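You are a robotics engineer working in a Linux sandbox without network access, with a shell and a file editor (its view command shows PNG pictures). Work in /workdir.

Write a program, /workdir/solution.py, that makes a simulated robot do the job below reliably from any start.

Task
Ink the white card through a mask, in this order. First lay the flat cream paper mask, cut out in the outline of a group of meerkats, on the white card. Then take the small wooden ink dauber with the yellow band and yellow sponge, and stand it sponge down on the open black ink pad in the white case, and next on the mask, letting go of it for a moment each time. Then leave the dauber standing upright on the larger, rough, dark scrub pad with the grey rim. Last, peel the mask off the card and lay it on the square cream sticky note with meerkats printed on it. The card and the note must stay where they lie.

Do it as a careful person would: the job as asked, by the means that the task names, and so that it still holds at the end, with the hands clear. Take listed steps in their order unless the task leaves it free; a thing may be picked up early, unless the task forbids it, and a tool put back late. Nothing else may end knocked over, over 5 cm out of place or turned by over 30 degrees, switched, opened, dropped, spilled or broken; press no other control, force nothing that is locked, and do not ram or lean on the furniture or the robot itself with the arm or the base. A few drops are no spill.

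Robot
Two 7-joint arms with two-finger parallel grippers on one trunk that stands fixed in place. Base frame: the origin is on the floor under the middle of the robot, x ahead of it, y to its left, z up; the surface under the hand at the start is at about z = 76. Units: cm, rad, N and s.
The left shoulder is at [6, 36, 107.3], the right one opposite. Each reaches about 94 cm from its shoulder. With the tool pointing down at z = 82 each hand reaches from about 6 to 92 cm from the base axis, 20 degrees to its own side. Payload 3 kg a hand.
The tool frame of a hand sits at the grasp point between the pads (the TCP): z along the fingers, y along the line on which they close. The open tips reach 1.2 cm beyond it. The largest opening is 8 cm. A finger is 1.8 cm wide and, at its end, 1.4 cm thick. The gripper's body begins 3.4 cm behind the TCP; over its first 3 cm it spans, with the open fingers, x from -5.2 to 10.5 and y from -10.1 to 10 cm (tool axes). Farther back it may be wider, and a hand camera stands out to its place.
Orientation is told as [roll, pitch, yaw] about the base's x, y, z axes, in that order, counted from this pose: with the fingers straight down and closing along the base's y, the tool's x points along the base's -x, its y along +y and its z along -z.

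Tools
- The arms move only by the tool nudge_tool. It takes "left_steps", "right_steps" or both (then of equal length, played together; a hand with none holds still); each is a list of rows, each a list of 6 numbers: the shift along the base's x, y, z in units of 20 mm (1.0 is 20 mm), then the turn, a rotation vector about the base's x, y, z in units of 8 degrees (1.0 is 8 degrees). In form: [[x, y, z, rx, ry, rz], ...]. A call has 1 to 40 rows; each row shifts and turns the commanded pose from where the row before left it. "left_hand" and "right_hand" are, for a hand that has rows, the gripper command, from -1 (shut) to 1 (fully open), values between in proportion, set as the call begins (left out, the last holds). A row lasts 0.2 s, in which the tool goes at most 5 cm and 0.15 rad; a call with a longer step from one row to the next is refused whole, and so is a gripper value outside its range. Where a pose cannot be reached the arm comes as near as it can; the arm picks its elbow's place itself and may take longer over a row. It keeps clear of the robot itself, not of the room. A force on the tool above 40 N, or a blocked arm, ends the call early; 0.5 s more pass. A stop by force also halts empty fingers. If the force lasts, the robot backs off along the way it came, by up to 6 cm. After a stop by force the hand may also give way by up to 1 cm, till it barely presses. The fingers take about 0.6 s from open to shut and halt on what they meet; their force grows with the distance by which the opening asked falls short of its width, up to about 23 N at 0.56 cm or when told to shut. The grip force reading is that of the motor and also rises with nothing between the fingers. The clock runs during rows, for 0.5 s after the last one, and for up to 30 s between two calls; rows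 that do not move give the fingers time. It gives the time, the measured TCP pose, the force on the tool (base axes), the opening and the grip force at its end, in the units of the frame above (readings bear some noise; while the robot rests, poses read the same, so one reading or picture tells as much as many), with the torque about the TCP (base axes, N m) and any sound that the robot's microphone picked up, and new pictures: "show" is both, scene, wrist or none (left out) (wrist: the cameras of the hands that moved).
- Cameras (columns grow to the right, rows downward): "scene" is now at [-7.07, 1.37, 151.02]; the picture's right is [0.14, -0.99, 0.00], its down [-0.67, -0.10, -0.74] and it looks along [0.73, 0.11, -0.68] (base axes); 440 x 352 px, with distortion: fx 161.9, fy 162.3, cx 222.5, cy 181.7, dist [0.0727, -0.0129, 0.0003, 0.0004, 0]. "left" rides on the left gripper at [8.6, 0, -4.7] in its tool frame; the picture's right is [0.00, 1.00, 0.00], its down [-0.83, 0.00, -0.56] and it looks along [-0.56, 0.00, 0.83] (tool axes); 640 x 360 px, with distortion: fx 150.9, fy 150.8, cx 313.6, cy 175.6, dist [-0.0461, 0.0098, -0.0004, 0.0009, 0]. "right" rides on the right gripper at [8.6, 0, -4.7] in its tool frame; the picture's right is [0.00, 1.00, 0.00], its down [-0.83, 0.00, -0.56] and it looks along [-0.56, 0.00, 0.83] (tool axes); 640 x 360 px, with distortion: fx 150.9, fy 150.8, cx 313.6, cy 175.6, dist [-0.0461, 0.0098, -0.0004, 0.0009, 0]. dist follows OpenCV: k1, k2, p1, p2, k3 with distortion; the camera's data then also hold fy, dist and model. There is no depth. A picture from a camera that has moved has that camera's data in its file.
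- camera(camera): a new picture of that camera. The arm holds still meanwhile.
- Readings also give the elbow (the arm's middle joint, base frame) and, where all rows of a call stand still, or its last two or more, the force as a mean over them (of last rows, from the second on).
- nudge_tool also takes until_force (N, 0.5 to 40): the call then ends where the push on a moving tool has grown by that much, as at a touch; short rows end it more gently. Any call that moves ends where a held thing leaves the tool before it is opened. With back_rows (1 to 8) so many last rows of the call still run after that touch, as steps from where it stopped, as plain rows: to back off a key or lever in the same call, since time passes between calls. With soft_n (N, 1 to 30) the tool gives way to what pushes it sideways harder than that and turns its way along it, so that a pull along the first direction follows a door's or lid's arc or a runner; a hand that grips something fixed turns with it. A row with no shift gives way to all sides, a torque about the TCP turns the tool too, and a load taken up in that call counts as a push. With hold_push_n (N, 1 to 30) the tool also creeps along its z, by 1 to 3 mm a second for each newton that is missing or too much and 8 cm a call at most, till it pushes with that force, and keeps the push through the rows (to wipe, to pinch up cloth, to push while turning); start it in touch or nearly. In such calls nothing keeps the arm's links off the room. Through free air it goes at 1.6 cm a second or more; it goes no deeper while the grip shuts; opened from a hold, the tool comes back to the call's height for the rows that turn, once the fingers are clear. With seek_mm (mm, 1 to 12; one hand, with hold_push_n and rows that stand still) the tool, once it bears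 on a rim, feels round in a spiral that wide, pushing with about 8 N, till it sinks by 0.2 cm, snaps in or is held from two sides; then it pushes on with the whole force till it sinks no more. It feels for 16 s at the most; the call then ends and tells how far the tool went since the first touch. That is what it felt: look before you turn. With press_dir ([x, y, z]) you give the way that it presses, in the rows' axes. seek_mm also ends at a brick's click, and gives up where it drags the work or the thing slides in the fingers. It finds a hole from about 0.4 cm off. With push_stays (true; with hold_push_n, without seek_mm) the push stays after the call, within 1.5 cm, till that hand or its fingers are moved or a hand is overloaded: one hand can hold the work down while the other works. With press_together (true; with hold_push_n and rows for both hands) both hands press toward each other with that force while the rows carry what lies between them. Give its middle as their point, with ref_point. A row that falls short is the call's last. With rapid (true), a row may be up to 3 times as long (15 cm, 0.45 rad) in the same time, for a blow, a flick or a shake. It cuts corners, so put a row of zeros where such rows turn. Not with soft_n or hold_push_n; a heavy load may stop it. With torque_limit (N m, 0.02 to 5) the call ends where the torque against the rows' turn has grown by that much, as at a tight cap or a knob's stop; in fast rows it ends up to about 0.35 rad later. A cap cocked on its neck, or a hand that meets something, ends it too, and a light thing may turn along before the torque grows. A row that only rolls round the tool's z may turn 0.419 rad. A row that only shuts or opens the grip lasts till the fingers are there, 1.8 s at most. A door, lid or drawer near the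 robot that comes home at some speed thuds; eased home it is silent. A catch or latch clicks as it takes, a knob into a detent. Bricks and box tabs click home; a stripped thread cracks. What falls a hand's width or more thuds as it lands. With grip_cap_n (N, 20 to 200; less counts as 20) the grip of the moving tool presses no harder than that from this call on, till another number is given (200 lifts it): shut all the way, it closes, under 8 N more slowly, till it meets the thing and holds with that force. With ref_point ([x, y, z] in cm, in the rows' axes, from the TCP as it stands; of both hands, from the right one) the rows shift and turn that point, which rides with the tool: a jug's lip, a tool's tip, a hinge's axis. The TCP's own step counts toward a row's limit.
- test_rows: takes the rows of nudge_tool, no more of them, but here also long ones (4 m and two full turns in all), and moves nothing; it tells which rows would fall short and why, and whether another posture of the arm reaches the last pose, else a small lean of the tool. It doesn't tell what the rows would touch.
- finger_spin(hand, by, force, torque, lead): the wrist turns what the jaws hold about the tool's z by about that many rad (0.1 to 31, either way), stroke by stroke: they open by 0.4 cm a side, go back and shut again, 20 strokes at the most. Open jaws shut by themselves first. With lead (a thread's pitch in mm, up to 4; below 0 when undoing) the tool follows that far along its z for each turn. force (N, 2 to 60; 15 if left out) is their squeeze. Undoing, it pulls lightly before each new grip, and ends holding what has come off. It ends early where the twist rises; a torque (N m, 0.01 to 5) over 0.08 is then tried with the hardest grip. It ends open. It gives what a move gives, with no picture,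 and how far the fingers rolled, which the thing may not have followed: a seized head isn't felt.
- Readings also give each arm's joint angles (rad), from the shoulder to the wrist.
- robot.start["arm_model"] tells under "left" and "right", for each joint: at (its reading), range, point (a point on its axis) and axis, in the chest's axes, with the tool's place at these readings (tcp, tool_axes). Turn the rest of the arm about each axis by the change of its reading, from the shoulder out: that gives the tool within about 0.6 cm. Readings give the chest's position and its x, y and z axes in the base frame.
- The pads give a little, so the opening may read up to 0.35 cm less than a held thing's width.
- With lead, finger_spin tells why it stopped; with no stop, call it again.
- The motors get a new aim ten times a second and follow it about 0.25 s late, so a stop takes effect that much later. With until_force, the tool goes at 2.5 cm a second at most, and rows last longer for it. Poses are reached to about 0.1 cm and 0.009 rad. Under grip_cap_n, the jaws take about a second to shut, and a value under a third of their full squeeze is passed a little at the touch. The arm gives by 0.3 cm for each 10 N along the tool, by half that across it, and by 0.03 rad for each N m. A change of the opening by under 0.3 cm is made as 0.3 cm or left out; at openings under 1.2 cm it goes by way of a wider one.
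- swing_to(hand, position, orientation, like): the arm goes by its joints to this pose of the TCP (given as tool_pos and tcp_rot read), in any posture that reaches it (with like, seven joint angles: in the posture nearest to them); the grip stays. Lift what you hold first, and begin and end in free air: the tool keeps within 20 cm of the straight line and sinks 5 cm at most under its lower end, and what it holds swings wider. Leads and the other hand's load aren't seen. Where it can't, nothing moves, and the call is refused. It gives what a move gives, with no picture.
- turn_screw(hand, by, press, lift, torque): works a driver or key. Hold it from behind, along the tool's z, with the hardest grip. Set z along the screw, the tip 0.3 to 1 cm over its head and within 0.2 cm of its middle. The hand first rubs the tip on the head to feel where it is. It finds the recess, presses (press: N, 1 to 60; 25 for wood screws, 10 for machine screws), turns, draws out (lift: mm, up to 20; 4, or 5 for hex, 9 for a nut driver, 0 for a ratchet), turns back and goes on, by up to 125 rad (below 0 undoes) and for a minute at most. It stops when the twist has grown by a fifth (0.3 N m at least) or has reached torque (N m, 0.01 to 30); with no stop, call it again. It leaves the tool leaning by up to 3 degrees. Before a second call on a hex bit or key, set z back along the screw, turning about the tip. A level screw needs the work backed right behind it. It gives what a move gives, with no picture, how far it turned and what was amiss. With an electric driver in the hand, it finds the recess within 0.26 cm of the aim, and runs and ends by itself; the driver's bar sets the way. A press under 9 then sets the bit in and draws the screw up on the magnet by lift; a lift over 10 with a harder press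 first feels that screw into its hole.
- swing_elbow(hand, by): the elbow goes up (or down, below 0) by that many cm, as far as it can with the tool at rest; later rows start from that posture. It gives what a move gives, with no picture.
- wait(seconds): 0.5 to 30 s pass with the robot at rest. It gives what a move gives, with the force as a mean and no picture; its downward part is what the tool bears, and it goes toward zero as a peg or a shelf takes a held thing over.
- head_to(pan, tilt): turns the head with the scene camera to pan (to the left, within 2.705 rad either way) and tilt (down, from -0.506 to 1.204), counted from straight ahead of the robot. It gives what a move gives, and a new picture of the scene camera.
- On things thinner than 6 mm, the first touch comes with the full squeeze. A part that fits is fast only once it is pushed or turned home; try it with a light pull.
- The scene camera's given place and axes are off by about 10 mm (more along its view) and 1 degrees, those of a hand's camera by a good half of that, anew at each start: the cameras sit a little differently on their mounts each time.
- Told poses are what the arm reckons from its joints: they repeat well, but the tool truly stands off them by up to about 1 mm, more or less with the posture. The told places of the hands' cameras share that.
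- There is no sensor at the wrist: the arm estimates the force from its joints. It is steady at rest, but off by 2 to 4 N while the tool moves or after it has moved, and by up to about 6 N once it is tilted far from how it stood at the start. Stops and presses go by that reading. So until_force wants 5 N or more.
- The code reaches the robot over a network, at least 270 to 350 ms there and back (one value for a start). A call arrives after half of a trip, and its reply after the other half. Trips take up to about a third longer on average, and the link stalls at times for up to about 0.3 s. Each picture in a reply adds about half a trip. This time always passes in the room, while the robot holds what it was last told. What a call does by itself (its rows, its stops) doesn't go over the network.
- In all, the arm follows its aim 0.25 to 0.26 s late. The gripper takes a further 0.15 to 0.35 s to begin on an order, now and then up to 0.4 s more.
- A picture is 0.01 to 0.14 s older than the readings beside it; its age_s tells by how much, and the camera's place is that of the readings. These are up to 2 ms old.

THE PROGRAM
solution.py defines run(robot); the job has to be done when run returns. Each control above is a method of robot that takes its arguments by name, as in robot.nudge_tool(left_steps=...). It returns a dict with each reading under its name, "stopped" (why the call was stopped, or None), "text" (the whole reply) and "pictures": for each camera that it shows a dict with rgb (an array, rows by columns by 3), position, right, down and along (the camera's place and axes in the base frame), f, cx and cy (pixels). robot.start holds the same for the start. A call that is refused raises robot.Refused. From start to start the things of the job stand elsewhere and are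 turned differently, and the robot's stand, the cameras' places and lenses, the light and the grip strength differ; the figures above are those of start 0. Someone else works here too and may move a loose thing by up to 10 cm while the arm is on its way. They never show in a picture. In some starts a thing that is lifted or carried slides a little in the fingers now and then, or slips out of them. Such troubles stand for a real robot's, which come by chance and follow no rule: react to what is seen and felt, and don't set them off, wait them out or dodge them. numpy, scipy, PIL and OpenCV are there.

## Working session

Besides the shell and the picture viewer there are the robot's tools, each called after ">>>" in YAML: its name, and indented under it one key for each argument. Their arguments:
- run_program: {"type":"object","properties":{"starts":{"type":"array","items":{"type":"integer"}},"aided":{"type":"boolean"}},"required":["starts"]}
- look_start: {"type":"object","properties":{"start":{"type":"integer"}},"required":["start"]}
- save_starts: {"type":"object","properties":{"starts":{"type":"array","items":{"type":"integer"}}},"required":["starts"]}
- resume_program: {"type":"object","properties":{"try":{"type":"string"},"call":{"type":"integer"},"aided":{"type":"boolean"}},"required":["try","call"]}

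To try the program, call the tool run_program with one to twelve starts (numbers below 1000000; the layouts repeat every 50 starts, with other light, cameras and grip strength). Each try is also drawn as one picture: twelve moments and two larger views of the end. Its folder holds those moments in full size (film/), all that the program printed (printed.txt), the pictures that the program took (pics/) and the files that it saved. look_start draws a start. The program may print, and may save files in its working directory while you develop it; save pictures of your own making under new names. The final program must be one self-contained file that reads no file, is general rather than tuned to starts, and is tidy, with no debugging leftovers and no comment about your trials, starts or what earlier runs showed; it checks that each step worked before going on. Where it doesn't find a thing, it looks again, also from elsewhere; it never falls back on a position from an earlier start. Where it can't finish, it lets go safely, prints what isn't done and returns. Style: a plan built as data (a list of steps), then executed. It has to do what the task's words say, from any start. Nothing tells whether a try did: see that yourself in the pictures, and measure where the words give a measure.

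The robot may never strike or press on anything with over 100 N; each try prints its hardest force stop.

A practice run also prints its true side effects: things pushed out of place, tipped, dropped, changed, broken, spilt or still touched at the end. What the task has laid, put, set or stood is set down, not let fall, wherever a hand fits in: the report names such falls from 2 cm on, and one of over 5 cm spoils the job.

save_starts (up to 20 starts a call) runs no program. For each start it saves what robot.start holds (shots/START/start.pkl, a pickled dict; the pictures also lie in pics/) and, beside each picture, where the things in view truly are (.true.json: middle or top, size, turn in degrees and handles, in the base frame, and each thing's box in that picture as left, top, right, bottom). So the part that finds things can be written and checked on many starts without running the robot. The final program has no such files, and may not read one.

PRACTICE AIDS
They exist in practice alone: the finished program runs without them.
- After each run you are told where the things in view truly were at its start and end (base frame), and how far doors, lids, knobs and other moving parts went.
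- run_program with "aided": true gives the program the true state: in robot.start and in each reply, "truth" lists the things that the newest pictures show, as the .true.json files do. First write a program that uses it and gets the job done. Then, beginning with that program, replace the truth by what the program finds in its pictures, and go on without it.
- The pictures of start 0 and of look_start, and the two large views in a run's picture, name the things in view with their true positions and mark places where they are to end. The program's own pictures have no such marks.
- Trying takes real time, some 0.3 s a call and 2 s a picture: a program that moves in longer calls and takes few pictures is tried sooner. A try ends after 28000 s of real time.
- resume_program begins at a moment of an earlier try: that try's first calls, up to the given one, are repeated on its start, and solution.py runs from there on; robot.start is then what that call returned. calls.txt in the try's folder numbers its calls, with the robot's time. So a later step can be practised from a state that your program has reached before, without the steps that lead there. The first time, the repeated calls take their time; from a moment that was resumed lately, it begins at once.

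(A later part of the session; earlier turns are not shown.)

```bash
cd /workdir; cat src/d_job.py
```

```text
# ---------------------------------------------------------------- the job

# Close looks at a thing: how far beyond it, to its side and above it the hand stands.
FLAT_LOOKS = ((3, 0, 11.5), (3, 3, 10), (2, -3, 12), (4, 5, 13), (3, 0, 9))
DAUBER_LOOKS = ((0, 0, 8.5), (4, 2, 10), (1, -3, 11))
# Where a hand searches: x, y counted outward, z and whether the camera looks in from the side.
OVERVIEW = ((62, 16, 100, 0), (38, 22, 100, 0), (34, 2, 96, 0), (50, 38, 98, 0), (74, 20, 94, 0))
LOW_SWEEP = tuple((x, y, 91, 1) for x in (62, 48, 74) for y in (4, 16, -10, 28))
LEAN = 0.35                     # as far as a hand can lean and still clear the low things


def mask_contrast(z):
    """The cream mask is bluer than the table's wood and less blue than paper."""
    return 0.2 if z < PAPER - 0.1 else -0.08


class Job:
    def __init__(self, robot):
        self.hands = {side: Hand(robot, side) for side in ("left", "right")}
        self.hand = self.helper = None
        self.seen = {}

    def use(self, side):
        """Work with this hand from now on, with the other out of its way."""
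        if self.hand is not self.hands[side]:
            self.helper = self.hands["left" if side == "right" else "right"]
            self.helper.park()
            self.hand = self.hands[side]
        if self.hand.mount is None:
            self.calibrate()

    def calibrate(self):
        """Find the camera's true mount from the fingertips, and the colour of the wood."""
        hand, mounts = self.hand, []
        for x, y, z in ((32, 12, 88), (32, 28, 88), (40, 0, 87), (30, 40, 90)):
            hand.travel((x, y * hand.outward, z), facing(0))
            for opening in (8.0, 6.0, 4.0):
                hand.grip(opening)
                mounts += [mount for mount in [find_mount(hand.look())] if mount is not None]
            agreeing = [mount for mount in mounts
                        if np.linalg.norm((mount - np.median(mounts, 0))[:3]) < 0.15]
            if len(agreeing) >= 3:
                hand.mount = np.mean(agreeing, 0)
                hand.wood = float(np.median(hand.view.layers["yellow"][:130]))
                return
        raise Setback(f"the {hand.side} camera does not show its fingertips clearly")

    # ------------------------------------------------------------ finding things

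    def lies_on(self, point, patch, margin):
        """Whether a point is at least `margin` inside a patch, as that was last seen."""
        return (patch.name in self.seen and
                all(np.abs(self.seen[patch.name].own(point)[:2]) < np.array(patch.size) / 2 - margin))

    def ground(self, point):
        """The height of what lies under a point."""
        under = [patch.z for patch in PATCHES.values() if self.lies_on(point, patch, 0)]
        return max(under, default=TABLE)

    def spot(self, name, view, around, radius):
        """The thing's place in this view, if it shows there well enough."""
        if name == MASK:
            places = [find_mask(view, z, mask_contrast(z), around, radius) for z in (TABLE, PAPER)]
            places, enough = [p for p in places if not self.lies_on(p.at, NOTE, 0)], 0.8
        elif name == DAUBER:
            places, enough = [find_dauber(view, self.hand.wood, self.ground, around, radius)], 0.82
        else:
            places, enough = [find_patch(view, PATCHES[name], around, radius)], 0.47
        return max((p for p in places if p.score >= enough), key=score_of, default=None)

    def inspect(self, name, guess):
        """Look closely where the thing is thought to be, following it if it is near by."""
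        hand = self.hand
        looks = list(DAUBER_LOOKS if name == DAUBER else FLAT_LOOKS)
        for _ in range(len(looks) + 2):
            beyond, aside, above = looks[0]
            stand = Place(guess.at, hand.yaw).point(beyond, aside * hand.outward, above)
            hand.travel(stand, facing(hand.yaw))
            place = self.spot(name, hand.look(), guess.at, 14)
            if place is None:
                looks.pop(0)
                if not looks:
                    break
            elif place.distance(guess) < 2.5:
                self.seen[name] = place
                return place
            guess = place or guess
        return None

    def guesses(self, name):
        """Places worth a close look: where the thing was last, then what a search turns up."""
        hand = self.hand
        if name in self.seen:
            yield self.seen[name]
        for x, y, z, sideways in LOW_SWEEP if name in (CARD.name, NOTE.name) else OVERVIEW:
            hand.travel((x, y * hand.outward, z), facing(hand.yaw * sideways))
            place = self.spot(name, hand.look(), hand.at, 1.2 * (z - TABLE) + 5)
            if place:
                yield place

    def locate(self, name):
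        for guess in self.guesses(name):
            place = self.inspect(name, guess)
            if place:
                return place
        raise Setback(f"the {name} is not to be seen")

    # ------------------------------------------------------------ the dauber

    def in_the_way(self, place):
        """Whether the hand would hit a dauber at this place when it reaches for the mask."""
        x, y = self.seen[MASK].own(place.at)[:2]
        return -12.5 < x < 15 and -13.5 < y < 7.5

    def spare_spot(self):
        """A bare piece of table near the dauber and out of the way."""
        hand = self.hand
        spots = [Place(np.array([x, y * hand.outward, TABLE]))
                 for x in (32, 38, 44, 50) for y in range(-2, 41, 6)]
        for spot in sorted(spots, key=self.seen[DAUBER].distance):
            if self.in_the_way(spot) or self.ground(spot.at) > TABLE:
                continue
            hand.travel(Place(spot.at, hand.yaw).point(3, 0, 11.5), facing(hand.yaw))
            values, seen = hand.look().sample("yellow", spot.point(*lattice(3.4, 3.4, 0.2)))
            if seen.all() and np.abs(ndimage.uniform_filter(values, 5) - hand.wood).max() < 0.09:
                return spot
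        raise Setback("there is no free spot for the dauber")

    def straddle(self, point, tool, opening):
        """Lower the open fingers round a fallen dauber; tells whether they got down beside it."""
        hand = self.hand
        if not hand.travel(point + 4.4 * UP, tool, opening):
            return False
        hand.touch(3.6, ease=0.2)
        return hand.at[2] < point[2] + 2.55

    def free_dauber(self, dauber):
        """Move a dauber that has fallen too close to something, by its waist or by its ends."""
        hand, spot = self.hand, self.spare_spot()
        for quarter, opening in ((0, 3.2), (1, 6.6)):
            tool = facing(wrap(dauber.heading + quarter * math.pi / 2, hand.yaw, math.pi))
            if self.straddle(dauber.at, tool, opening):
                hand.grip(0.0)
                hand.load, self.seen[DAUBER] = DAUBER, spot
                hand.travel(spot.at + 2.8 * UP, tool)
                hand.touch(2.2, ease=0.1)
                hand.release(opening)
                return self.locate(DAUBER)
        raise Setback("the fingers do not get round the dauber")

    def take_fallen_dauber(self, dauber):
        """Grip the band from a lean; the sponge's end, should that be met instead, is thicker."""
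        hand = self.hand
        for heading in (dauber.heading, dauber.heading + math.pi):
            band = Place(dauber.at, heading).point(DAUBER_BAND - DAUBER_MIDDLE + 0.25, 0)
            if not self.straddle(band, facing(heading + math.pi, LEAN), 3.6):
                break
            hand.grip(2.6, 0.0)
            if 1.4 < hand.opening < 1.93:
                return True
            hand.grip(3.6)
        return False

    def take_dauber(self):
        """Grip the dauber; gives the tool and the height at which it will then stand upright."""
        hand, dauber = self.hand, self.locate(DAUBER)
        if dauber.fallen:
            if not (self.take_fallen_dauber(dauber)
                    or self.take_fallen_dauber(self.free_dauber(self.locate(DAUBER)))):
                raise Setback("the fingers do not get hold of the fallen dauber")
            grasp = facing(-hand.yaw, LEAN - math.pi / 2), DAUBER_BAND + 0.3
        else:
            grasp = facing(hand.yaw), DAUBER_GRIP
            hand.go(dauber.at + 7.0 * UP, grasp[0], opening=5.0, pace=1.5)
            hand.go(dauber.at + DAUBER_GRIP * UP, pace=0.75)
            hand.grip(2.6, 0.0)
            if not 1.0 < hand.opening < 2.4:
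                raise Setback("the fingers missed the dauber")
        hand.load = DAUBER
        return grasp

    def stand_dauber(self, side, target):
        """Stand the dauber on a thing and let go of it."""
        self.use(side)
        hand = self.hand
        if target == SPARE_SPOT:
            goal = self.spare_spot()
        elif target not in self.seen:
            self.locate(target)
        tool, height = self.take_dauber()
        if target != SPARE_SPOT:
            goal = self.locate(target)
        foot = hand.within_reach(goal.point(*INK_SPOT) if target == MASK else goal.at)
        if not hand.travel(foot + (height + 1.6) * UP, tool):
            raise Setback(f"the {hand.side} hand does not reach the {target}")
        hand.touch(2.4, ease=0.1)
        hand.release(2.6, 5.0)
        self.seen[DAUBER] = Place(foot)
        hand.move(hand.at - 3.0 * tool[:, 2], pace=1.0)
        hand.rise(foot[2] + 8.5)
        dauber = self.locate(DAUBER)
        if dauber.fallen or dauber.distance(Place(foot)) > 0.9:
            raise Setback(f"the dauber does not stand on the {target}")

    # ------------------------------------------------------------ the mask

    @staticmethod
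    def across(heading, dip=0.0):
        """The tool with its fingers closing along a heading; `dip` lowers the finger ahead."""
        return Rotation.from_rotvec(dip * turn(heading)[:, 1]).as_matrix() @ facing(heading + math.pi / 2)

    def hover(self, mask):
        """The mask's exact place and its head's reach, from between the open fingers."""
        hand, contrast = self.hand, mask_contrast(mask.at[2])
        hand.move(mask.point(0.75, HEAD_Y, 4.0), self.across(mask.heading), 4.8, pace=1.5)
        view = hand.look()
        exact = fit_mask(view, contrast, mask)
        if exact.score < 0.8 or exact.distance(mask) > 1.5:
            raise Setback("the mask is not where it was seen")
        self.seen[MASK] = exact
        return exact, head_reach(view, contrast, exact)

    def raise_tab(self, mask, bite):
        """Catch the head's edge with the far fingertip and sweep it up and back."""
        hand = self.hand
        start = mask.point(HEAD_TIP + 0.4 - hand.opening / 2, HEAD_Y, FINGER_TIP + 0.55)
        hand.move(start, self.across(mask.heading, 0.008), pace=1.0, within=0.15)
        hand.touch(1.5)
        run_up = mask.own(hand.at)[0] + hand.opening / 2 - HEAD_TIP + bite
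        sweep = [(-run_up / 4, 0, 0)] * 4 + [(-0.08, 0, 0.05)] * 2 + [(-0.07, 0, 0.07)] * 4
        floor = hand.at[2]
        hand.play(np.array(sweep) @ turn(mask.heading).T)
        hand.play(np.array([(0.15, 0, 0)] * 2 + [(0, 0, 0.5)] * 2) @ turn(mask.heading).T)
        return floor

    def peel(self, mask, reach, height):
        """Pinch the tab by its faces and peel the mask back over its base."""
        hand, tool = self.hand, self.across(mask.heading)
        tab = mask.point(reach - 0.1, HEAD_Y)
        hand.move(np.append(tab[:2], height + 1.0), tool, opening=1.4, pace=1.0)
        hand.grip(1.4)
        hand.move(np.append(tab[:2], height), tool, pace=0.3, within=0.09)
        hand.grip(0.9, 0.5, 0.1)
        hand.load = MASK
        pull = [(-0.07, 0, 0.1)] * 6 + [(-0.2, 0, 0.27)] * 12 + [(-0.1, 0, 0.3)] * 8
        hand.play(np.array(pull) @ turn(mask.heading).T)

    @contextlib.contextmanager
    def card_held_down(self):
        """Press the card down near its edge with the other hand, which leans far out of the way."""
        hand, helper, card = self.hand, self.helper, self.seen[CARD.name]
        aside = card.point(0, 9 * hand.outward, 8.5)
        hand.travel(aside, hand.tool)
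        try:
            if not helper.travel(card.point(-1.0, 5.4 * helper.outward, 2.5),
                                 facing(-helper.yaw, -0.82), 0.0):
                raise Setback(f"the {helper.side} hand does not reach the card")
            helper.touch(1.8)
            helper.play([np.zeros(3)] * 6, hold_push_n=6, push_stays=True, press_dir=[0, 0, -1])
            yield
        finally:
            try:
                hand.travel(aside, hand.tool)
            finally:
                helper.park()

    def take_mask(self):
        hand, mask = self.hand, self.locate(MASK)
        floor = mask.at[2] + FINGER_TIP + 0.05
        with self.card_held_down() if self.lies_on(mask.at, CARD, -3) else contextlib.nullcontext():
            hand.travel(mask.point(0.75, HEAD_Y, 4.0), self.across(mask.heading), 4.8)
            for bite, gap in ((0.12, 0.17), (0.2, 0.12), (0.05, 0.07), (0.3, 0.17), (0.15, 0.02)):
                mask, reach = self.hover(mask)
                if reach > HEAD_TIP - 0.25:
                    floor = self.raise_tab(mask, bite)
                    mask, reach = self.hover(mask)
                if reach <= HEAD_TIP - 0.25:
                    self.peel(mask, reach, floor + gap)
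                    if fit_mask(hand.look(), mask_contrast(mask.at[2]), mask).score < 0.75:
                        return
                    hand.load = None
        raise Setback("the mask does not come up")

    def put_mask(self, goal):
        """Set the hanging mask's base down and swing the tab about it to just over the paper."""
        hand, length = self.hand, 3.52
        angles = np.linspace(math.radians(48), math.asin(0.45 / length), 13)
        arc = goal.point(MASK_BASE + length * np.cos(angles), HEAD_Y,
                         FINGER_TIP + length * np.sin(angles))
        hand.travel(arc[0] + 1.5 * UP, self.across(goal.heading))
        hand.go(arc[0], pace=0.4, within=0.25)
        hand.play(np.diff(arc, axis=0))
        hand.release(0.4, 1.0, 2.0)
        self.seen[MASK] = goal
        hand.play([0.4 * UP] * 5)

    def make_room(self, side):
        """Stand the dauber aside if it is in the way at the mask."""
        self.use(side)
        self.locate(MASK)
        if self.in_the_way(self.locate(DAUBER)):
            self.stand_dauber(side, SPARE_SPOT)

    def mask_to_card(self, side):
        self.use(side)
        self.locate(CARD.name)
        self.take_mask()
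        card = self.locate(CARD.name)
        self.put_mask(Place(card.point(0, 1.2 * self.hand.outward), card.heading))
        if not self.lies_on(self.locate(MASK).at, CARD, 3.0):
            raise Setback("the mask does not lie on the card")

    def mask_to_note(self, side):
        self.use(side)
        note = self.locate(NOTE.name)
        bare = shading(self.hand.view, Place(note.point(NOTE_FLAT, 0), note.heading))
        self.take_mask()
        note = self.locate(NOTE.name)
        goal = Place(note.point(NOTE_FLAT, 0), note.heading)
        self.put_mask(goal)
        self.locate(NOTE.name)
        self.blot = (shading(self.hand.view, goal) - bare).max()
        if self.blot < 0.1:
            raise Setback("the mask does not lie on the note")

    def let_go(self):
        """Set down what a hand still holds, and bring the hand up."""
        hand = self.hand
        if hand is None:
            return
        if hand.load == MASK:
            self.put_mask(self.seen[MASK])
        elif hand.load == DAUBER:
            dauber = self.seen[DAUBER]
            hand.travel(dauber.at + 5.6 * UP, facing(hand.yaw))
            hand.touch(4.6, ease=0.1)
            hand.release(2.6, 5.0)
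        hand.rise(CRUISE + 3)


@dataclass(frozen=True)
class Step:
    text: str
    action: object
    arguments: tuple = ()
    attempts: int = 3


PLAN = [
    Step("make room round the mask", Job.make_room, ("right",)),
    Step("lay the mask on the card", Job.mask_to_card, ("right",)),
    Step("stand the dauber on the ink pad", Job.stand_dauber, ("right", INK_PAD.name)),
    Step("stand the dauber on the mask", Job.stand_dauber, ("right", MASK)),
    Step("leave the dauber on the scrub pad", Job.stand_dauber, ("left", SCRUB_PAD.name)),
    Step("lay the mask on the sticky note", Job.mask_to_note, ("right",)),
]


def carry_out(job, step):
    for _ in range(step.attempts):
        try:
            step.action(job, *step.arguments)
            return True
        except Setback as setback:
            print(f"{step.text}: {setback}")
            if isinstance(setback, Slip):
                job.seen[setback.thing] = Place(setback.point)
            with contextlib.suppress(Setback):
                job.let_go()
    return False


def run(robot):
    job = Job(robot)
    for number, step in enumerate(PLAN):
        if not carry_out(job, step):
            print("Not done:", "; ".join(left.text for left in PLAN[number:]))
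            break
    for hand in job.hands.values():
        with contextlib.suppress(Setback):
            hand.park()
```

```bash
cd /workdir; cat src/b_vision.py; cat src/z_dev.py; cat src/mk.sh; cat dev/lg.sh dev/from.sh; ls runs | tail -20
```

```text
# ---------------------------------------------------------------- seeing

class View:
    """A hand camera's picture together with the geometry that it was taken in."""

    def __init__(self, picture, tcp, tool, opening, mount):
        self.picture, self.tcp, self.tool, self.opening = picture, tcp, tool, opening
        red, green, blue = np.moveaxis(picture["rgb"].astype(np.float32) + 6.0, -1, 0)
        self.layers = {"light": np.log((red + green + blue) / 3), "blue": np.log(blue / red),
                       "yellow": np.log(np.minimum(red, green) / blue)}
        self.set_mount(mount)

    def set_mount(self, mount):
        """Put the camera at a place in the tool frame, with a roll about its line of sight."""
        if mount is None:
            mount = np.append((self.picture["position"] - self.tcp) @ self.tool, 0.0)
        told = np.array([self.picture[axis] for axis in ("right", "down", "along")], float)
        self.mount, self.eye = mount, self.tcp + self.tool @ mount[:3]
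        self.axes = turn(mount[3]) @ told

    def project(self, points):
        lens = self.picture
        ray = (np.asarray(points, float) - self.eye) @ self.axes.T
        depth = np.maximum(ray[..., 2], 1e-3)
        x, y = ray[..., 0] / depth, ray[..., 1] / depth
        k1, k2, p1, p2, k3 = lens["dist"]
        r2 = np.minimum(x * x + y * y, 9.0)
        radial = 1 + r2 * (k1 + r2 * (k2 + r2 * k3))
        u = lens["f"] * (x * radial + 2 * p1 * x * y + p2 * (r2 + 2 * x * x)) + lens["cx"]
        v = lens["fy"] * (y * radial + p1 * (r2 + 2 * y * y) + 2 * p2 * x * y) + lens["cy"]
        return np.stack([u, v], -1)

    def unproject(self, pixel, z):
        """The point at height z that shows at this pixel."""
        lens = self.picture
        matrix = np.array([[lens["f"], 0, lens["cx"]], [0, lens["fy"], lens["cy"]], [0, 0, 1]])
        flat = cv2.undistortPoints(np.array([[pixel]], float), matrix, np.asarray(lens["dist"]))
        ray = np.append(flat.ravel(), 1.0) @ self.axes
        return self.eye + ray * (z - self.eye[2]) / min(ray[2], -1e-3)

    def pad_marks(self):
        """For each finger pad, the column of its inner side and the row of its tip."""
        half = self.opening / 2
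        return np.array([(self.project(self.tcp + self.tool @ [-0.9, side * half, 0.6])[0],
                          self.project(self.tcp + self.tool @ [0.9, side * (half + 0.5), 0.92])[1])
                         for side in (-1, 1)])

    def clear(self, pixels):
        """Which pixels lie in the picture and are not hidden by the hand."""
        (left, tip), (right, _) = self.pad_marks()
        u, v = pixels[..., 0], pixels[..., 1]
        outside = np.maximum(left - u, u - right)
        lowest = np.where(outside < -4, tip + 45, tip - 4 + np.clip(outside - 35, 0, 45))
        return (u > 1) & (u < self.picture["rgb"].shape[1] - 2) & (v > 1) & (v < lowest)

    def sample(self, layer, points):
        """A layer's values at these points, and whether each of them is in sight."""
        pixels = self.project(points)
        values = ndimage.map_coordinates(self.layers[layer], [pixels[..., 1], pixels[..., 0]],
                                         order=1, mode="nearest")
        return values, self.clear(pixels)


def lattice(half_x, half_y, step):
    return np.meshgrid(*(step * np.arange(-round(half / step), round(half / step) + 1)
                         for half in (half_x, half_y)), indexing="ij")


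def edge_along(profile, start, way):
    """Where a brightness profile, followed out of a dark area near `start`, is half way up."""
    near = np.arange(start - 4, start + 5)
    steepest = near[np.argmax(way * np.gradient(profile)[near])]
    span = steepest + way * np.arange(-3, 4)
    rising = np.maximum.accumulate(profile[span])
    return float(np.interp((rising[0] + rising[-1]) / 2, rising, span))


def find_mount(view):
    """The camera's mount as the black finger pads show it, or None if they are not distinct."""
    grey = np.exp(view.layers["light"])
    dark = cv2.GaussianBlur(grey, (0, 0), 0.8) < 0.47 * np.percentile(grey[195:275, 230:400], 60)
    labels, count = ndimage.label(ndimage.binary_opening(dark, np.ones((7, 7))))
    blobs = [np.nonzero(labels == k) for k in range(1, count + 1)]
    marks = []
    for side, (column, row) in zip((-1, 1), view.pad_marks()):
        near = [(v, u) for v, u in blobs if 250 < len(u) < 1400
                and math.hypot(u.mean() - column - 9 * side, v.mean() - row - 18) < 36]
        if len(near) != 1:
            return None
        v, u = near[0]
        inner = u.max() if side < 0 else u.min()
        tip = edge_along(grey[:, inner + side * np.arange(5, 13)].mean(1), v.min(), -1)
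        marks.append((edge_along(grey[round(tip) + np.arange(10, 18)].mean(0), inner, -side), tip))

    def misfit(mount):
        view.set_mount(mount)
        return np.append(view.pad_marks() - marks, 15 * mount[3])

    return optimize.least_squares(misfit, view.mount).x


def find_patch(view, patch, around, radius):
    """The best place for a rectangle whose four sides all show the patch's contrast."""
    step, blur = 0.2, 0.25
    half = np.array(patch.size) / 2
    x, y = lattice(*[radius + np.hypot(*half) + 1] * 2, step)
    sides = np.round(half / step).astype(int)

    def best_at(heading):
        frame = Place(np.array([*around[:2], patch.z]), heading)
        values, seen = view.sample(patch.layer, frame.point(x, y))
        seen = ndimage.minimum_filter(seen, 5)
        slopes = [ndimage.gaussian_filter(values, blur / step, order) * 3 * blur / step
                  / patch.contrast for order in ((1, 0), (0, 1))]
        weight = seen * np.exp(-(ndimage.maximum_filter(np.hypot(*slopes), 5) / 5) ** 2)
        support = []
        for axis, slope in enumerate(slopes):
            line = ndimage.uniform_filter1d(np.tanh(slope) * weight, 2 * sides[1 - axis], 1 - axis)
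            support += [np.roll(line, sides[axis], axis), -np.roll(line, -sides[axis], axis)]
        score = (np.min(support, 0) + np.mean(support, 0)) / 2 * (np.hypot(x, y) <= radius)
        k = np.unravel_index(np.argmax(score), score.shape)
        return Place(frame.point(x[k], y[k]), heading, float(score[k]))

    period = math.pi / 2 if half[0] == half[1] else math.pi
    found = max(map(best_at, np.arange(-period / 2, period / 2, period / 30)), key=score_of)
    return max(map(best_at, found.heading + np.radians(np.arange(-3, 4))), key=score_of)


def score_of(place):
    return place.score


def mask_stencil(x, y, blur):
    """The mask's softened silhouette at points of its own frame, and the points near it."""
    step, half = 0.04, 150
    shape = np.zeros((2 * half + 1,) * 2, np.uint8)
    cv2.fillPoly(shape, [np.round(MASK_OUTLINE[:, ::-1] / step + half).astype(np.int32)], 1)
    depth = (ndimage.distance_transform_edt(shape) - ndimage.distance_transform_edt(1 - shape))
    depth = ndimage.map_coordinates(depth * step, [x / step + half, y / step + half],
                                    order=1, mode="nearest")
    return 0.5 + 0.5 * np.tanh(depth / blur), depth > -0.9


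def find_mask(view, z, contrast, around, radius):
    """The mask lying flat at height z, where it is bluer than its ground by about `contrast`."""
    step = 0.2
    frame = Place(np.array([*around[:2], z]))
    x, y = lattice(radius + 5, radius + 5, step)
    values, seen = view.sample("blue", frame.point(x, y))
    values, seen = (values / contrast).astype(np.float32), seen.astype(np.float32)
    headings = np.radians(np.arange(-180, 180, 12))
    tx, ty = lattice(5, 5, step)
    cos, sin = np.cos(headings)[:, None, None], np.sin(headings)[:, None, None]
    best = Place(frame.at, 0.0, -1.0)
    for heading, shape, near in zip(headings, *mask_stencil(cos * tx + sin * ty,
                                                            cos * ty - sin * tx, 0.25)):
        mean = (near / near.sum()).astype(np.float32)
        pattern = (mean * (shape - shape[near].mean()) / shape[near].std()).astype(np.float32)
        spread = cv2.filter2D(values ** 2, -1, mean) - cv2.filter2D(values, -1, mean) ** 2
        score = cv2.filter2D(values, -1, pattern) / np.sqrt(np.maximum(spread, 0) + 0.02)
        score *= (cv2.filter2D(seen, -1, mean) > 0.8) & (np.hypot(x, y) <= radius)
        k = np.unravel_index(np.argmax(score), score.shape)
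        if score[k] > best.score:
            best = Place(frame.point(x[k], y[k]), heading, float(score[k]))
    return fit_mask(view, contrast, best) if best.score > 0.5 else best


def fit_mask(view, contrast, guess):
    """Refine the mask's place on its outline, leaving out the head, which may be turned up."""
    x, y = lattice(4.0, 4.4, 0.08)
    shape, near = mask_stencil(x, y, 0.15)
    near &= (x < 1.8) & view.sample("blue", guess.point(x, y))[1]
    if near.sum() < 2000:
        return Place(guess.at, guess.heading, 0.0)
    x, y = x[near], y[near]
    terms = np.column_stack([shape[near], np.ones_like(x), x, y])
    solver = np.linalg.pinv(terms)

    def explain(change):
        place = Place(guess.point(change[0], change[1]), guess.heading + change[2] / 3)
        values = view.sample("blue", place.point(x, y))[0] / contrast
        weights = solver @ values
        signal = max(weights[0], 0.0) * terms[:, 0].std()
        place.score = signal / math.sqrt(signal ** 2 + np.var(values - terms @ weights) + 0.005)
        return place

    simplex = np.vstack([np.zeros(3), 0.2 * np.eye(3)])
    fit = optimize.minimize(lambda change: -explain(change).score, simplex[0], method="Nelder-Mead",
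                            options={"initial_simplex": simplex, "xatol": 0.004, "fatol": 1e-4})
    return explain(fit.x)


def head_reach(view, contrast, mask):
    """How far the head reaches along the mask's x: less than HEAD_TIP if it is turned up."""
    along = np.arange(0.8, 3.6, 0.02)
    x, y = np.meshgrid(along, HEAD_Y + np.linspace(-0.2, 0.2, 9), indexing="ij")
    profile = view.sample("blue", mask.point(x, y))[0].mean(1) / contrast
    level = (np.median(profile[along < 1.6]) + np.median(profile[along > 3.1])) / 2
    return float(along[0] + 0.02 * np.count_nonzero(profile > level))


def shading(view, place):
    """How dark print and ink make the paper round a place."""
    values = view.sample("light", place.point(*lattice(1.2, 2.4, 0.1)))[0]
    return ndimage.gaussian_filter(np.percentile(values, 80) - values, 3)


def draw_dauber(view, foot, axis):
    """How yellow the dauber would show: a picture cut-out and its upper left pixel."""
    heights = np.arange(0.0, 5.01, 0.1)
    radii, shades = (np.interp(heights, DAUBER_PROFILE[:, 0], DAUBER_PROFILE[:, k]) for k in (1, 2))
    angles = np.linspace(0, 2 * math.pi, 20, endpoint=False)
    ring = np.column_stack([np.cos(angles), np.sin(angles)]) @ np.linalg.svd([axis])[2][1:]
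    discs = view.project(foot + heights[:, None, None] * axis + radii[:, None, None] * ring)
    margin = 2 + 0.3 * np.ptp(discs[0], axis=0).max()
    corner = np.floor(discs.min((0, 1)) - margin).astype(int)
    size = np.minimum(np.ceil(discs.max((0, 1)) + margin).astype(int) - corner, 200)
    canvas = np.zeros(3 * size[::-1], np.float32)
    for k in np.argsort(heights * np.dot(view.eye - foot, axis)):
        outline = np.round((discs[k] - corner) * 3 + 1).astype(np.int32)
        cv2.fillConvexPoly(canvas, outline, float(shades[k]))
    small = cv2.resize(canvas, tuple(int(n) for n in size), interpolation=cv2.INTER_AREA)
    return cv2.GaussianBlur(small, (0, 0), 1.0), corner


def match_dauber(view, yellow, place):
    """Slide the drawn dauber over the picture near a place; gives the place where it fits best."""
    axis = turn(place.heading)[:, 0] if place.fallen else UP
    start = place.point(-DAUBER_MIDDLE, 0, DAUBER_RADIUS) if place.fallen else place.at
    foot, border, score = start, 220, 0.0
    padded = cv2.copyMakeBorder(yellow, *[border] * 4, cv2.BORDER_CONSTANT, value=0)
    for reach in (12, 3):
        band = view.project(foot + DAUBER_BAND * axis)
        if not view.clear(band):
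            return replace(place, score=0.0)
        drawn, corner = draw_dauber(view, foot, axis)
        left, top = np.maximum(corner + border - reach, 0)
        window = padded[top:top + drawn.shape[0] + 2 * reach, left:left + drawn.shape[1] + 2 * reach]
        gain = cv2.matchTemplate(window, drawn, cv2.TM_CCOEFF) / (drawn.var() * drawn.size + 1e-6)
        scores = cv2.matchTemplate(window, drawn, cv2.TM_CCOEFF_NORMED) * np.clip(gain / 0.5, 0, 1)
        scores = cv2.resize(scores, None, fx=5, fy=5, interpolation=cv2.INTER_CUBIC)
        _, score, _, peak = cv2.minMaxLoc(scores)
        band = band + (np.array(peak) - 2) / 5 - reach
        foot = view.unproject(band, foot[2] + DAUBER_BAND * axis[2]) - DAUBER_BAND * axis
    return replace(place, at=place.at + foot - start, score=float(score))


def yellow_spots(view, wood):
    """How much yellower than the table's wood each pixel is, up to 1, and where that peaks."""
    yellow = np.clip(view.layers["yellow"] - wood - 0.03, 0, None).astype(np.float32) / 0.3
    lit = np.clip((np.exp(view.layers["light"]) - 25) / 20, 0, 1)
    smooth = cv2.GaussianBlur(yellow * lit, (0, 0), 1.2)
    rows, columns = np.nonzero((smooth == ndimage.maximum_filter(smooth, 9)) & (smooth > 0.5))
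    spots = np.column_stack([columns, rows]).astype(float)
    return np.minimum(yellow, 1) * lit, spots[view.clear(spots)]


def find_dauber(view, wood, ground, around, radius):
    """The dauber, standing or fallen; `ground` gives the height of what lies under a point."""
    yellow, spots = yellow_spots(view, wood)

    def under(spot, height):
        for z in (INK_PAD.z, SCRUB_PAD.z, PAPER, TABLE):
            point = view.unproject(spot, z + height) - height * UP
            if ground(point) >= z:
                break
        return point

    guesses = []
    for spot in spots:
        guesses.append(Place(under(spot, DAUBER_BAND)))
        band = under(spot, DAUBER_RADIUS)
        guesses += [Place(band - (DAUBER_BAND - DAUBER_MIDDLE) * turn(heading)[:, 0], heading,
                          fallen=True) for heading in np.radians(np.arange(0, 360, 20))]
    best = max((match_dauber(view, yellow, guess) for guess in guesses
                if np.linalg.norm(guess.at[:2] - around[:2]) < radius),
               key=score_of, default=Place(around, score=0.0))
    if best.fallen:
        headings = best.heading + np.radians(np.arange(-12, 13, 3) + [[0], [180]]).ravel()
        best = max((match_dauber(view, yellow, replace(best, heading=heading))
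                    for heading in headings), key=score_of)
    return best


# ---- development wrapper
import pickle, builtins, time
_log = open('log.txt', 'w'); _truth = {}; _rec = []; _n = [0]
def L(*a): _log.write(' '.join(str(x) for x in a) + '\n'); _log.flush()
def print(*a): L('!!', *a); builtins.print(*a)
def f2(v, d=2): return '[' + ','.join('%.*f' % (d, x) for x in np.ravel(v)) + ']'
_NM = {'mask': 'flat meerkat mask', 'white card': 'white stamped card', 'sticky note': 'stamped sticky note', 'dauber': 'yellow ink dauber', 'ink pad': 'black ink pad', 'scrub pad': 'stamp scrub pad'}
def TT(name):
    t = _truth.get(_NM[name])
    if not t: return ''
    if 'own_corners' in t: return 'T' + f2(t['centre'], 1) + f2(t['own_corners'], 1) + str(t['top_z'])
    return 'T' + f2(t['centre'], 1) + ' tilt ' + str(t.get('tilt'))
class _Robot:
    def __init__(s, r): s.r = r; s.start = r.start; s.Refused = r.Refused; s.note(r.start)
    def note(s, x):
        t = x.get('truth')
        if t:
            for y in (t.get('things', t) if isinstance(t, dict) else t): _truth[y['name']] = y
    def __getattr__(s, name):
        def call(**kw):
            x = getattr(s.r, name)(**kw); _n[0] += 1; s.note(x)
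            if name == 'nudge_tool':
                h = 'left' if 'left_steps' in kw else 'right'
                L('  .%d t%.0f %s%d' % (_n[0], x['clock'], h[0], len(kw[h + '_steps'])), f2(x[h + '_tool_pos']), f2(x[h + '_tcp_rot'], 3), 'F' + f2(x[h + '_contact_force'], 0), 'w%.2f g%.0f' % (x[h + '_gripper_width'], x[h + '_gripper_force']), ('STOP ' + x['stopped']) if x['stopped'] else '', ('SOUND ' + str(x['sound'])) if x.get('sound') else '')
            return x
        return call
def _wrap(cls, name, say):
    f = getattr(cls, name)
    def g(s, *a, **k):
        r = f(s, *a, **k); say(s, a, r); return r
    setattr(cls, name, g)
def _look(s, a, v):
    _rec.append(dict(n=_n[0], cam=s.side, pic=v.picture, tcp=v.tcp, tool=v.tool, w=v.opening, mount=s.mount, wood=s.wood, truth={k: _truth.get(n) for k, n in _NM.items()}))
_wrap(Hand, 'look', _look)
def _P(p): return 'none' if p is None else '%s %.1f s%.2f%s' % (f2(p.at), math.degrees(p.heading), p.score, ' FALLEN' if p.fallen else '')
_wrap(Job, 'spot', lambda s, a, r: L('#%d spot' % _n[0], a[0], _P(r), TT(a[0])[:18] if a[0] != 'dauber' else TT(a[0])))
_wrap(Job, 'hover', lambda s, a, r: L('#%d hover' % _n[0], _P(r[0]), 'reach %.2f' % r[1], TT('mask')))
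_wrap(Job, 'calibrate', lambda s, a, r: L('#%d calib' % _n[0], f2(s.hand.mount), 'wood %.2f' % s.hand.wood))
_wrap(Job, 'take_mask', lambda s, a, r: L('#%d took' % _n[0], f2(s.hand.at), 'w%.2f' % s.hand.opening, TT('mask')))
_wrap(Job, 'raise_tab', lambda s, a, r: L('#%d tab' % _n[0], a[1], r))
_wrap(Job, 'straddle', lambda s, a, r: L('#%d straddle' % _n[0], r, '%.2f' % (s.hand.at[2] - a[0][2])))
_wrap(Job, 'take_dauber', lambda s, a, r: L('#%d gripped' % _n[0], 'w%.2f' % s.hand.opening))
_carry = carry_out
def carry_out(job, step):
    L('== %d' % _n[0], step.text); r = _carry(job, step); L('   ', TT('mask'), TT('white card')[:43], TT('dauber'), 'blot %.2f' % getattr(job, 'blot', -1)); return r
_run = run
def run(robot):
    try: _run(_Robot(robot))
    finally: pickle.dump(_rec, open('rec.pkl', 'wb'))
#!/bin/bash
cd /workdir/src; cat a_head.py b_vision.py c_hand.py d_job.py "$@" > ../solution.py; python3 -c "import ast;ast.parse(open('/workdir/solution.py').read())"
#!/bin/bash
# lg.sh nruns [width]
cd /workdir
for d in $(ls -d runs/* | sort | tail -${1:-1}); do echo "#### $d"; grep -v '^  \.' $d/log.txt | cut -c1-${2:-200}; grep -E 'STOP|SOUND' $d/log.txt | grep -v 'force on the tool.*changed' | cut -c1-230; done
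#!/bin/bash
# from.sh k : build a dev program that begins at plan step k
cd /workdir/src; printf "\nPLAN = PLAN[$1:]\n$2\n" > /tmp/from.py; ./mk.sh z_dev.py /tmp/from.py
026_start3
027_start3
028_start3
029_start3
030_start0
030_start14
030_start2
030_start22
030_start33
030_start5
031_start0
032_start33
033_start14
034_start3
035_start0
036_start0
037_start0
037_start14
037_start3
037_start33
```

```bash
cd /workdir; for s in 0 33 14; do echo "### $s"; awk '/lay the mask on the sticky note/ && /^==/{p=1} p' runs/037_start$s/log.txt | cut -c1-210 | head -42; done
```

```text
### 0
== 129 lay the mask on the sticky note
  .130 t263 l13 [40.03,37.97,100.02] [-0.003,0.003,0.005] F[-0,0,-1] w5.00 g0  
  .131 t267 r13 [62.14,-3.92,91.01] [0.003,0.000,1.573] F[-0,-1,-1] w5.00 g0  
  .132 t268 r1 [62.07,-3.90,91.01] [0.003,0.000,1.573] F[-0,-1,-1] w5.00 g0  
#132 spot sticky note none T[63.8,-19.3,76.5]
  .133 t270 r4 [62.05,-16.04,91.05] [0.002,-0.002,1.573] F[-1,-0,-1] w5.00 g0  
  .134 t271 r1 [62.05,-16.01,91.00] [0.003,0.000,1.573] F[-1,-1,-1] w5.00 g0  
#134 spot sticky note [63.91,-19.38,76.33] 1.0 s0.76 T[63.8,-19.3,76.5]
  .135 t274 r2 [63.89,-16.39,87.86] [-0.005,0.000,1.574] F[-0,-1,-0] w5.00 g0  
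  .136 t275 r1 [63.87,-16.42,87.85] [-0.005,0.000,1.573] F[-0,-1,-1] w5.00 g0  
#136 spot sticky note [63.91,-19.38,76.33] 2.0 s0.77 T[63.8,-19.3,76.5]
  .137 t277 r4 [66.03,-2.74,87.90] [-0.002,0.002,1.569] F[-0,-1,0] w5.00 g0  
  .138 t278 r1 [65.99,-2.72,87.84] [-0.004,0.000,1.571] F[-0,-1,-0] w5.00 g0  
#138 spot mask [65.93,-5.77,76.33] -0.9 s0.95 T[65.9,-5.7,76.4][
  .139 t280 r3 [65.54,-13.56,84.89] [-0.003,-0.002,1.573] F[-1,0,-0] w5.00 g0  
  .140 t284 l14 [64.81,0.88,84.21] [0.004,0.813,1.569] F[-1,-0,0] w0.00 g17  
  .141 t285 l4 [64.94,0.82,78.90] [-0.005,0.824,1.569] F[-2,-1,-2] w0.00 g17  
  .142 t288 l17 [64.93,0.84,77.96] [-0.003,0.824,1.570] F[0,-1,0] w0.00 g16 STOP stopped in row 10 (left hand): the force on the tool changed by as much as was asked; the commanded pose now lies on the row's li
  .143 t290 l6 [64.97,0.84,77.94] [-0.003,0.825,1.569] F[-2,-1,6] w0.00 g16  
  .144 t292 r2 [66.89,-6.44,84.28] [0.002,-0.009,1.555] F[-1,-8,2] w4.70 g0  
  .145 t293 r3 [66.80,-6.43,80.44] [-0.002,-0.017,1.553] F[-0,-9,4] w4.70 g0  
  .146 t294 r2 [66.74,-6.37,80.45] [0.004,-0.009,1.553] F[0,-12,4] w4.70 g0  
  .147 t296 r1 [66.74,-6.38,80.44] [0.004,-0.009,1.553] F[-0,-12,5] w4.70 g0  
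#147 hover [66.19,-5.32,76.33] -0.2 s0.95 reach 1.90 T[66.2,-5.3,76.4][64.8,-1.9,76.4,64.8,-8.7,76.4,68.0,-6.5,76.9,68.0,-5.4,76.9]76.9
  .148 t297 r3 [67.82,-5.56,78.59] [-0.005,0.019,1.567] F[-1,-7,4] w1.40 g0  
  .149 t298 r2 [67.77,-5.65,78.50] [0.002,0.017,1.569] F[-1,-4,-1] w1.40 g0  
  .150 t300 r2 [67.96,-5.68,78.65] [0.000,0.012,1.571] F[-2,-1,-1] w1.40 g0  
  .151 t302 r4 [67.96,-5.71,78.65] [0.000,0.014,1.571] F[-2,-1,-1] w1.40 g0  
  .152 t303 r4 [68.00,-5.86,77.71] [-0.003,-0.002,1.566] F[0,-1,-1] w1.40 g0  
  .153 t305 r4 [67.99,-5.88,77.72] [-0.003,-0.002,1.566] F[-0,-1,-1] w1.00 g0  
  .154 t308 r4 [67.97,-5.88,77.72] [-0.003,-0.002,1.566] F[0,-1,-1] w0.57 g0  
  .155 t310 r4 [67.96,-5.88,77.73] [-0.003,-0.002,1.566] F[-0,-1,-1] w0.11 g23  
  .156 t316 r26 [64.46,-6.52,82.60] [0.031,0.047,1.534] F[16,-3,-29] w0.11 g23  
  .157 t317 r1 [64.46,-6.52,82.60] [0.032,0.049,1.532] F[16,-3,-28] w0.11 g23  
  .158 t318 r2 [64.43,-6.79,83.03] [0.037,0.065,1.525] F[4,-1,-4] w0.11 g23 STOP stopped in row 2 (right hand): the force on the tool passed its limit at 43 N (the readings are from after the stop) (hand on the
  .159 t320 l5 [64.83,0.65,85.17] [-0.075,0.859,1.499] F[1,4,-3] w0.00 g16  
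  .160 t324 l14 [40.01,37.91,99.98] [-0.004,-0.005,-0.003] F[1,-2,-1] w0.00 g17  
!! lay the mask on the sticky note: the right hand was stopped in row 2 (right hand): the force on the tool passed its limit at 43 N (the readings are from after the stop) (hand on the other arm); the commanded
  .161 t325 r2 [64.40,-6.67,84.17] [0.034,0.056,1.531] F[-0,-1,-1] w0.11 g24  
  .162 t326 r2 [67.11,-5.78,84.15] [0.005,0.005,1.573] F[-1,-0,0] w0.11 g23  
  .163 t328 r2 [67.17,-5.89,81.72] [-0.004,-0.005,1.562] F[-1,-2,-1] w0.11 g22  
  .164 t329 r4 [67.14,-5.75,80.05] [-0.004,-0.005,1.562] F[-1,-2,-0] w0.11 g23  
### 33
== 214 lay the mask on the sticky note
  .215 t445 l13 [40.03,38.00,100.00] [0.002,0.003,0.005] F[-1,-0,0] w4.97 g0  
  .216 t448 r13 [61.98,-3.88,91.06] [-0.002,0.005,1.574] F[-0,-2,-0] w4.97 g0  
  .217 t450 r1 [61.95,-3.93,91.02] [-0.002,0.002,1.571] F[1,-1,-0] w4.97 g0  
#217 spot sticky note none T[58.8,-24.3,76.5]
  .218 t452 r4 [62.02,-15.99,91.06] [0.003,-0.003,1.572] F[1,-0,-1] w4.97 g0  
  .219 t453 r1 [62.03,-15.95,91.07] [0.004,0.000,1.573] F[1,-0,-1] w4.97 g0  
#219 spot sticky note [58.78,-24.41,76.33] 1.0 s0.74 T[58.8,-24.3,76.5]
  .220 t456 r2 [58.76,-21.46,87.82] [0.000,-0.003,1.571] F[0,-0,-1] w4.97 g0  
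  .221 t457 r1 [58.77,-21.43,87.79] [0.000,-0.003,1.571] F[1,-0,-0] w4.97 g0  
#221 spot sticky note [58.98,-24.40,76.33] 2.0 s0.70 T[58.8,-24.3,76.5]
  .222 t459 r4 [60.98,-7.88,87.86] [0.002,0.000,1.571] F[-0,-2,-1] w4.97 g0  
  .223 t460 r1 [60.94,-7.85,87.84] [0.002,-0.003,1.573] F[-0,-2,-2] w4.97 g0  
#223 spot mask [61.01,-10.84,76.33] -2.6 s0.93 T[61.0,-10.8,76.4]
  .224 t462 r3 [60.70,-18.54,84.87] [0.000,-0.007,1.573] F[1,1,-1] w4.97 g0  
  .225 t466 l14 [59.90,-4.13,84.16] [0.005,0.819,1.567] F[-1,0,-0] w0.00 g16  
  .226 t467 l4 [59.97,-4.22,78.77] [-0.009,0.822,1.573] F[-2,-1,-2] w0.00 g16  
  .227 t470 l17 [59.96,-4.20,77.87] [-0.008,0.820,1.571] F[-2,-0,-1] w0.00 g16 STOP stopped in row 11 (left hand): the force on the tool changed by as much as was asked; the commanded pose now lies on the row's
  .228 t472 l6 [59.98,-4.20,77.88] [-0.011,0.824,1.571] F[-2,-0,6] w0.00 g16  
  .229 t474 r2 [61.80,-11.60,84.22] [0.003,-0.002,1.525] F[-1,-11,0] w4.97 g0  
  .230 t476 r3 [61.91,-11.41,80.54] [-0.002,-0.021,1.524] F[2,-10,6] w4.97 g0  
  .231 t477 r2 [61.75,-11.45,80.39] [0.005,-0.012,1.518] F[2,-11,6] w4.97 g0  
  .232 t478 r1 [61.75,-11.44,80.39] [0.005,-0.012,1.518] F[2,-11,6] w4.97 g0  
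#232 hover [61.24,-10.29,76.33] -2.0 s0.92 reach 1.94 T[61.2,-10.4,76.4][60.0,-6.9,76.4,59.7,-13.7,76.4,63.0,-11.6,77.0,63.0,-10.5,77.0]77.0
  .233 t480 r3 [62.90,-10.64,78.52] [-0.004,0.023,1.543] F[0,-6,2] w1.39 g0  
  .234 t481 r2 [62.93,-10.72,78.56] [-0.002,0.017,1.539] F[1,-1,-1] w1.39 g0  
  .235 t482 r4 [62.93,-10.73,78.57] [-0.002,0.017,1.539] F[1,-1,-1] w1.39 g0  
  .236 t484 r3 [63.07,-10.87,77.70] [-0.002,0.005,1.532] F[-1,-2,1] w1.39 g0  
  .237 t486 r4 [63.05,-10.85,77.71] [-0.002,0.005,1.534] F[-1,-2,1] w0.97 g0  
  .238 t488 r4 [62.99,-10.84,77.75] [-0.002,0.005,1.534] F[-0,-2,1] w0.51 g0  
  .239 t490 r4 [63.04,-10.83,77.72] [-0.002,0.005,1.534] F[-1,-1,-0] w0.11 g22  
  .240 t496 r26 [59.47,-11.36,82.51] [0.035,0.063,1.497] F[18,-3,-33] w0.11 g23  
  .241 t498 r1 [59.48,-11.37,82.52] [0.035,0.065,1.497] F[18,-3,-33] w0.11 g22  
  .242 t499 r2 [59.54,-11.57,82.61] [0.037,0.073,1.490] F[2,-1,-4] w0.11 g22 STOP stopped in row 2 (right hand): the force on the tool passed its limit at 42 N (the readings are from after the stop) (hand on th
  .243 t500 l5 [59.80,-4.20,84.62] [-0.075,0.862,1.513] F[-2,4,-4] w0.00 g16  
  .244 t504 l14 [40.07,37.75,99.97] [-0.009,-0.016,-0.007] F[-0,-0,-0] w0.00 g16  
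!! lay the mask on the sticky note: the right hand was stopped in row 2 (right hand): the force on the tool passed its limit at 42 N (the readings are from after the stop) (hand on the other arm); the commanded
  .245 t506 r2 [59.45,-11.37,84.23] [0.035,0.065,1.498] F[1,-1,-2] w0.11 g22  
  .246 t507 r2 [62.14,-10.92,84.11] [0.000,0.003,1.538] F[-0,-0,0] w0.11 g22  
  .247 t508 r2 [62.20,-10.71,81.66] [0.000,-0.002,1.533] F[2,-1,-0] w0.11 g22  
  .248 t510 r4 [62.21,-10.83,80.18] [0.000,-0.002,1.531] F[1,-0,1] w0.11 g23  
  .249 t513 r12 [63.30,-10.90,77.96] [0.000,-0.002,1.531] F[1,0,0] w0.11 g22  
### 14
== 137 lay the mask on the sticky note
  .138 t283 l13 [39.98,37.97,99.92] [0.007,-0.004,0.002] F[0,-1,-1] w4.98 g0  
  .139 t286 r13 [61.97,-3.94,90.94] [0.001,0.009,1.575] F[-0,2,1] w5.00 g0  
  .140 t288 r1 [61.93,-3.97,90.93] [0.000,0.007,1.571] F[-0,2,0] w5.00 g0  
#140 spot sticky note [53.73,-4.11,76.33] 1.0 s0.69 T[53.8,-4.3,76.5][
  .141 t290 r3 [53.78,-1.19,87.85] [-0.007,-0.005,1.567] F[1,2,2] w5.00 g0  
  .142 t291 r1 [53.76,-1.11,87.88] [-0.005,-0.005,1.569] F[1,2,2] w5.00 g0  
#142 spot sticky note [53.93,-4.11,76.33] 1.0 s0.49 T[53.8,-4.3,76.5][
  .143 t293 r4 [56.04,12.16,87.77] [0.000,0.003,1.573] F[-1,1,1] w5.00 g0  
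  .144 t294 r1 [56.02,12.18,87.77] [0.000,0.000,1.572] F[-1,0,1] w5.00 g0  
#144 spot mask [56.04,9.23,76.33] 1.9 s0.94 T[56.0,9.1,76.4][5
  .145 t297 r3 [55.79,1.56,84.89] [0.000,0.000,1.572] F[-2,1,1] w5.00 g0  
  .146 t301 l14 [54.86,16.02,84.23] [0.002,0.819,1.572] F[-0,1,-0] w0.00 g21  
  .147 t303 l4 [54.79,15.91,78.91] [-0.003,0.818,1.567] F[1,-1,-1] w0.00 g21  
  .148 t306 l17 [54.85,15.89,77.74] [-0.001,0.819,1.569] F[1,0,-1] w0.00 g21 STOP stopped in row 12 (left hand): the force on the tool changed by as much as was asked; the commanded pose now lies on the row's l
  .149 t307 l6 [54.83,15.84,77.85] [-0.004,0.820,1.569] F[-0,-2,-3] w0.99 g0 STOP stopped in row 2 (left hand): the force on the tool passed its limit at 40 N (the readings are from after the stop); the command
  .150 t309 r2 [55.85,1.55,84.85] [-0.002,0.000,1.572] F[-1,2,-0] w5.00 g0  
  .151 t311 l5 [54.78,15.80,84.18] [-0.004,0.820,1.569] F[2,-1,-3] w0.00 g0  
  .152 t315 l14 [39.91,38.04,100.01] [-0.002,0.005,0.002] F[1,-2,-0] w0.00 g0  
!! lay the mask on the sticky note: the left hand was stopped in row 2 (left hand): the force on the tool passed its limit at 40 N (the readings are from after the stop); the commanded pose is now the measured 
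  .153 t316 r2 [55.78,1.54,87.16] [0.000,0.000,1.572] F[1,2,0] w5.00 g0  
  .154 t317 r2 [53.97,-1.05,87.85] [-0.002,-0.002,1.572] F[-1,3,0] w5.00 g0  
  .155 t318 r1 [53.99,-1.06,87.84] [0.000,0.000,1.572] F[-1,3,1] w5.00 g0  
#155 spot sticky note [53.93,-4.11,76.33] 1.0 s0.62 T[53.8,-4.3,76.5][
  .156 t321 r4 [56.00,12.11,87.79] [0.002,0.003,1.572] F[-0,2,1] w5.00 g0  
  .157 t322 r1 [55.99,12.13,87.84] [0.000,0.000,1.573] F[-0,2,1] w5.00 g0  
#157 spot mask [56.73,9.32,76.33] 4.7 s0.94 T[56.7,9.2,76.4][5
  .158 t324 r3 [55.85,1.56,84.85] [-0.002,-0.004,1.572] F[-1,2,2] w5.00 g0  
  .159 t328 l14 [54.79,15.95,84.19] [0.005,0.820,1.574] F[-1,1,-3] w0.00 g0  
  .160 t329 l4 [54.84,15.96,78.77] [0.002,0.821,1.570] F[0,1,-3] w0.00 g0  
  .161 t333 l17 [54.92,15.94,77.84] [0.000,0.821,1.569] F[4,-1,1] w0.00 g0 STOP stopped in row 12 (left hand): the force on the tool changed by as much as was asked; the commanded pose now lies on the row's lin
  .162 t335 l6 [54.91,15.94,77.83] [-0.002,0.820,1.569] F[2,-0,6] w0.00 g0  
  .163 t336 r2 [57.55,8.75,84.37] [0.000,-0.009,1.655] F[-3,-7,5] w4.70 g0  
  .164 t338 r3 [57.66,8.75,80.36] [0.000,-0.016,1.651] F[1,-6,7] w4.70 g0  
  .165 t339 r2 [57.65,8.78,80.45] [0.003,-0.004,1.651] F[2,-10,9] w4.70 g0  
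  .166 t340 r1 [57.65,8.82,80.44] [0.003,-0.005,1.651] F[1,-10,8] w4.70 g0  
#166 hover [56.89,9.73,76.33] 5.2 s0.95 reach 1.82 T[56.9,9.6,76.4][55.3,12.8,76.4,55.8,6.1,76.4,58.8,8.6,76.9,58.7,9.7,77.0]77.0
  .167 t342 r3 [58.33,9.69,78.45] [0.002,0.023,1.662] F[-0,-3,4] w1.40 g0  
  .168 t344 r2 [58.48,9.57,78.64] [-0.005,0.021,1.663] F[0,1,1] w1.40 g0  
  .169 t345 r4 [58.48,9.56,78.64] [-0.005,0.021,1.663] F[0,1,2] w1.40 g0  
  .170 t347 r4 [58.67,9.37,77.68] [0.004,-0.002,1.664] F[1,1,2] w1.39 g0  
  .171 t349 r4 [58.66,9.35,77.71] [0.002,-0.002,1.664] F[0,2,1] w0.99 g0  
```

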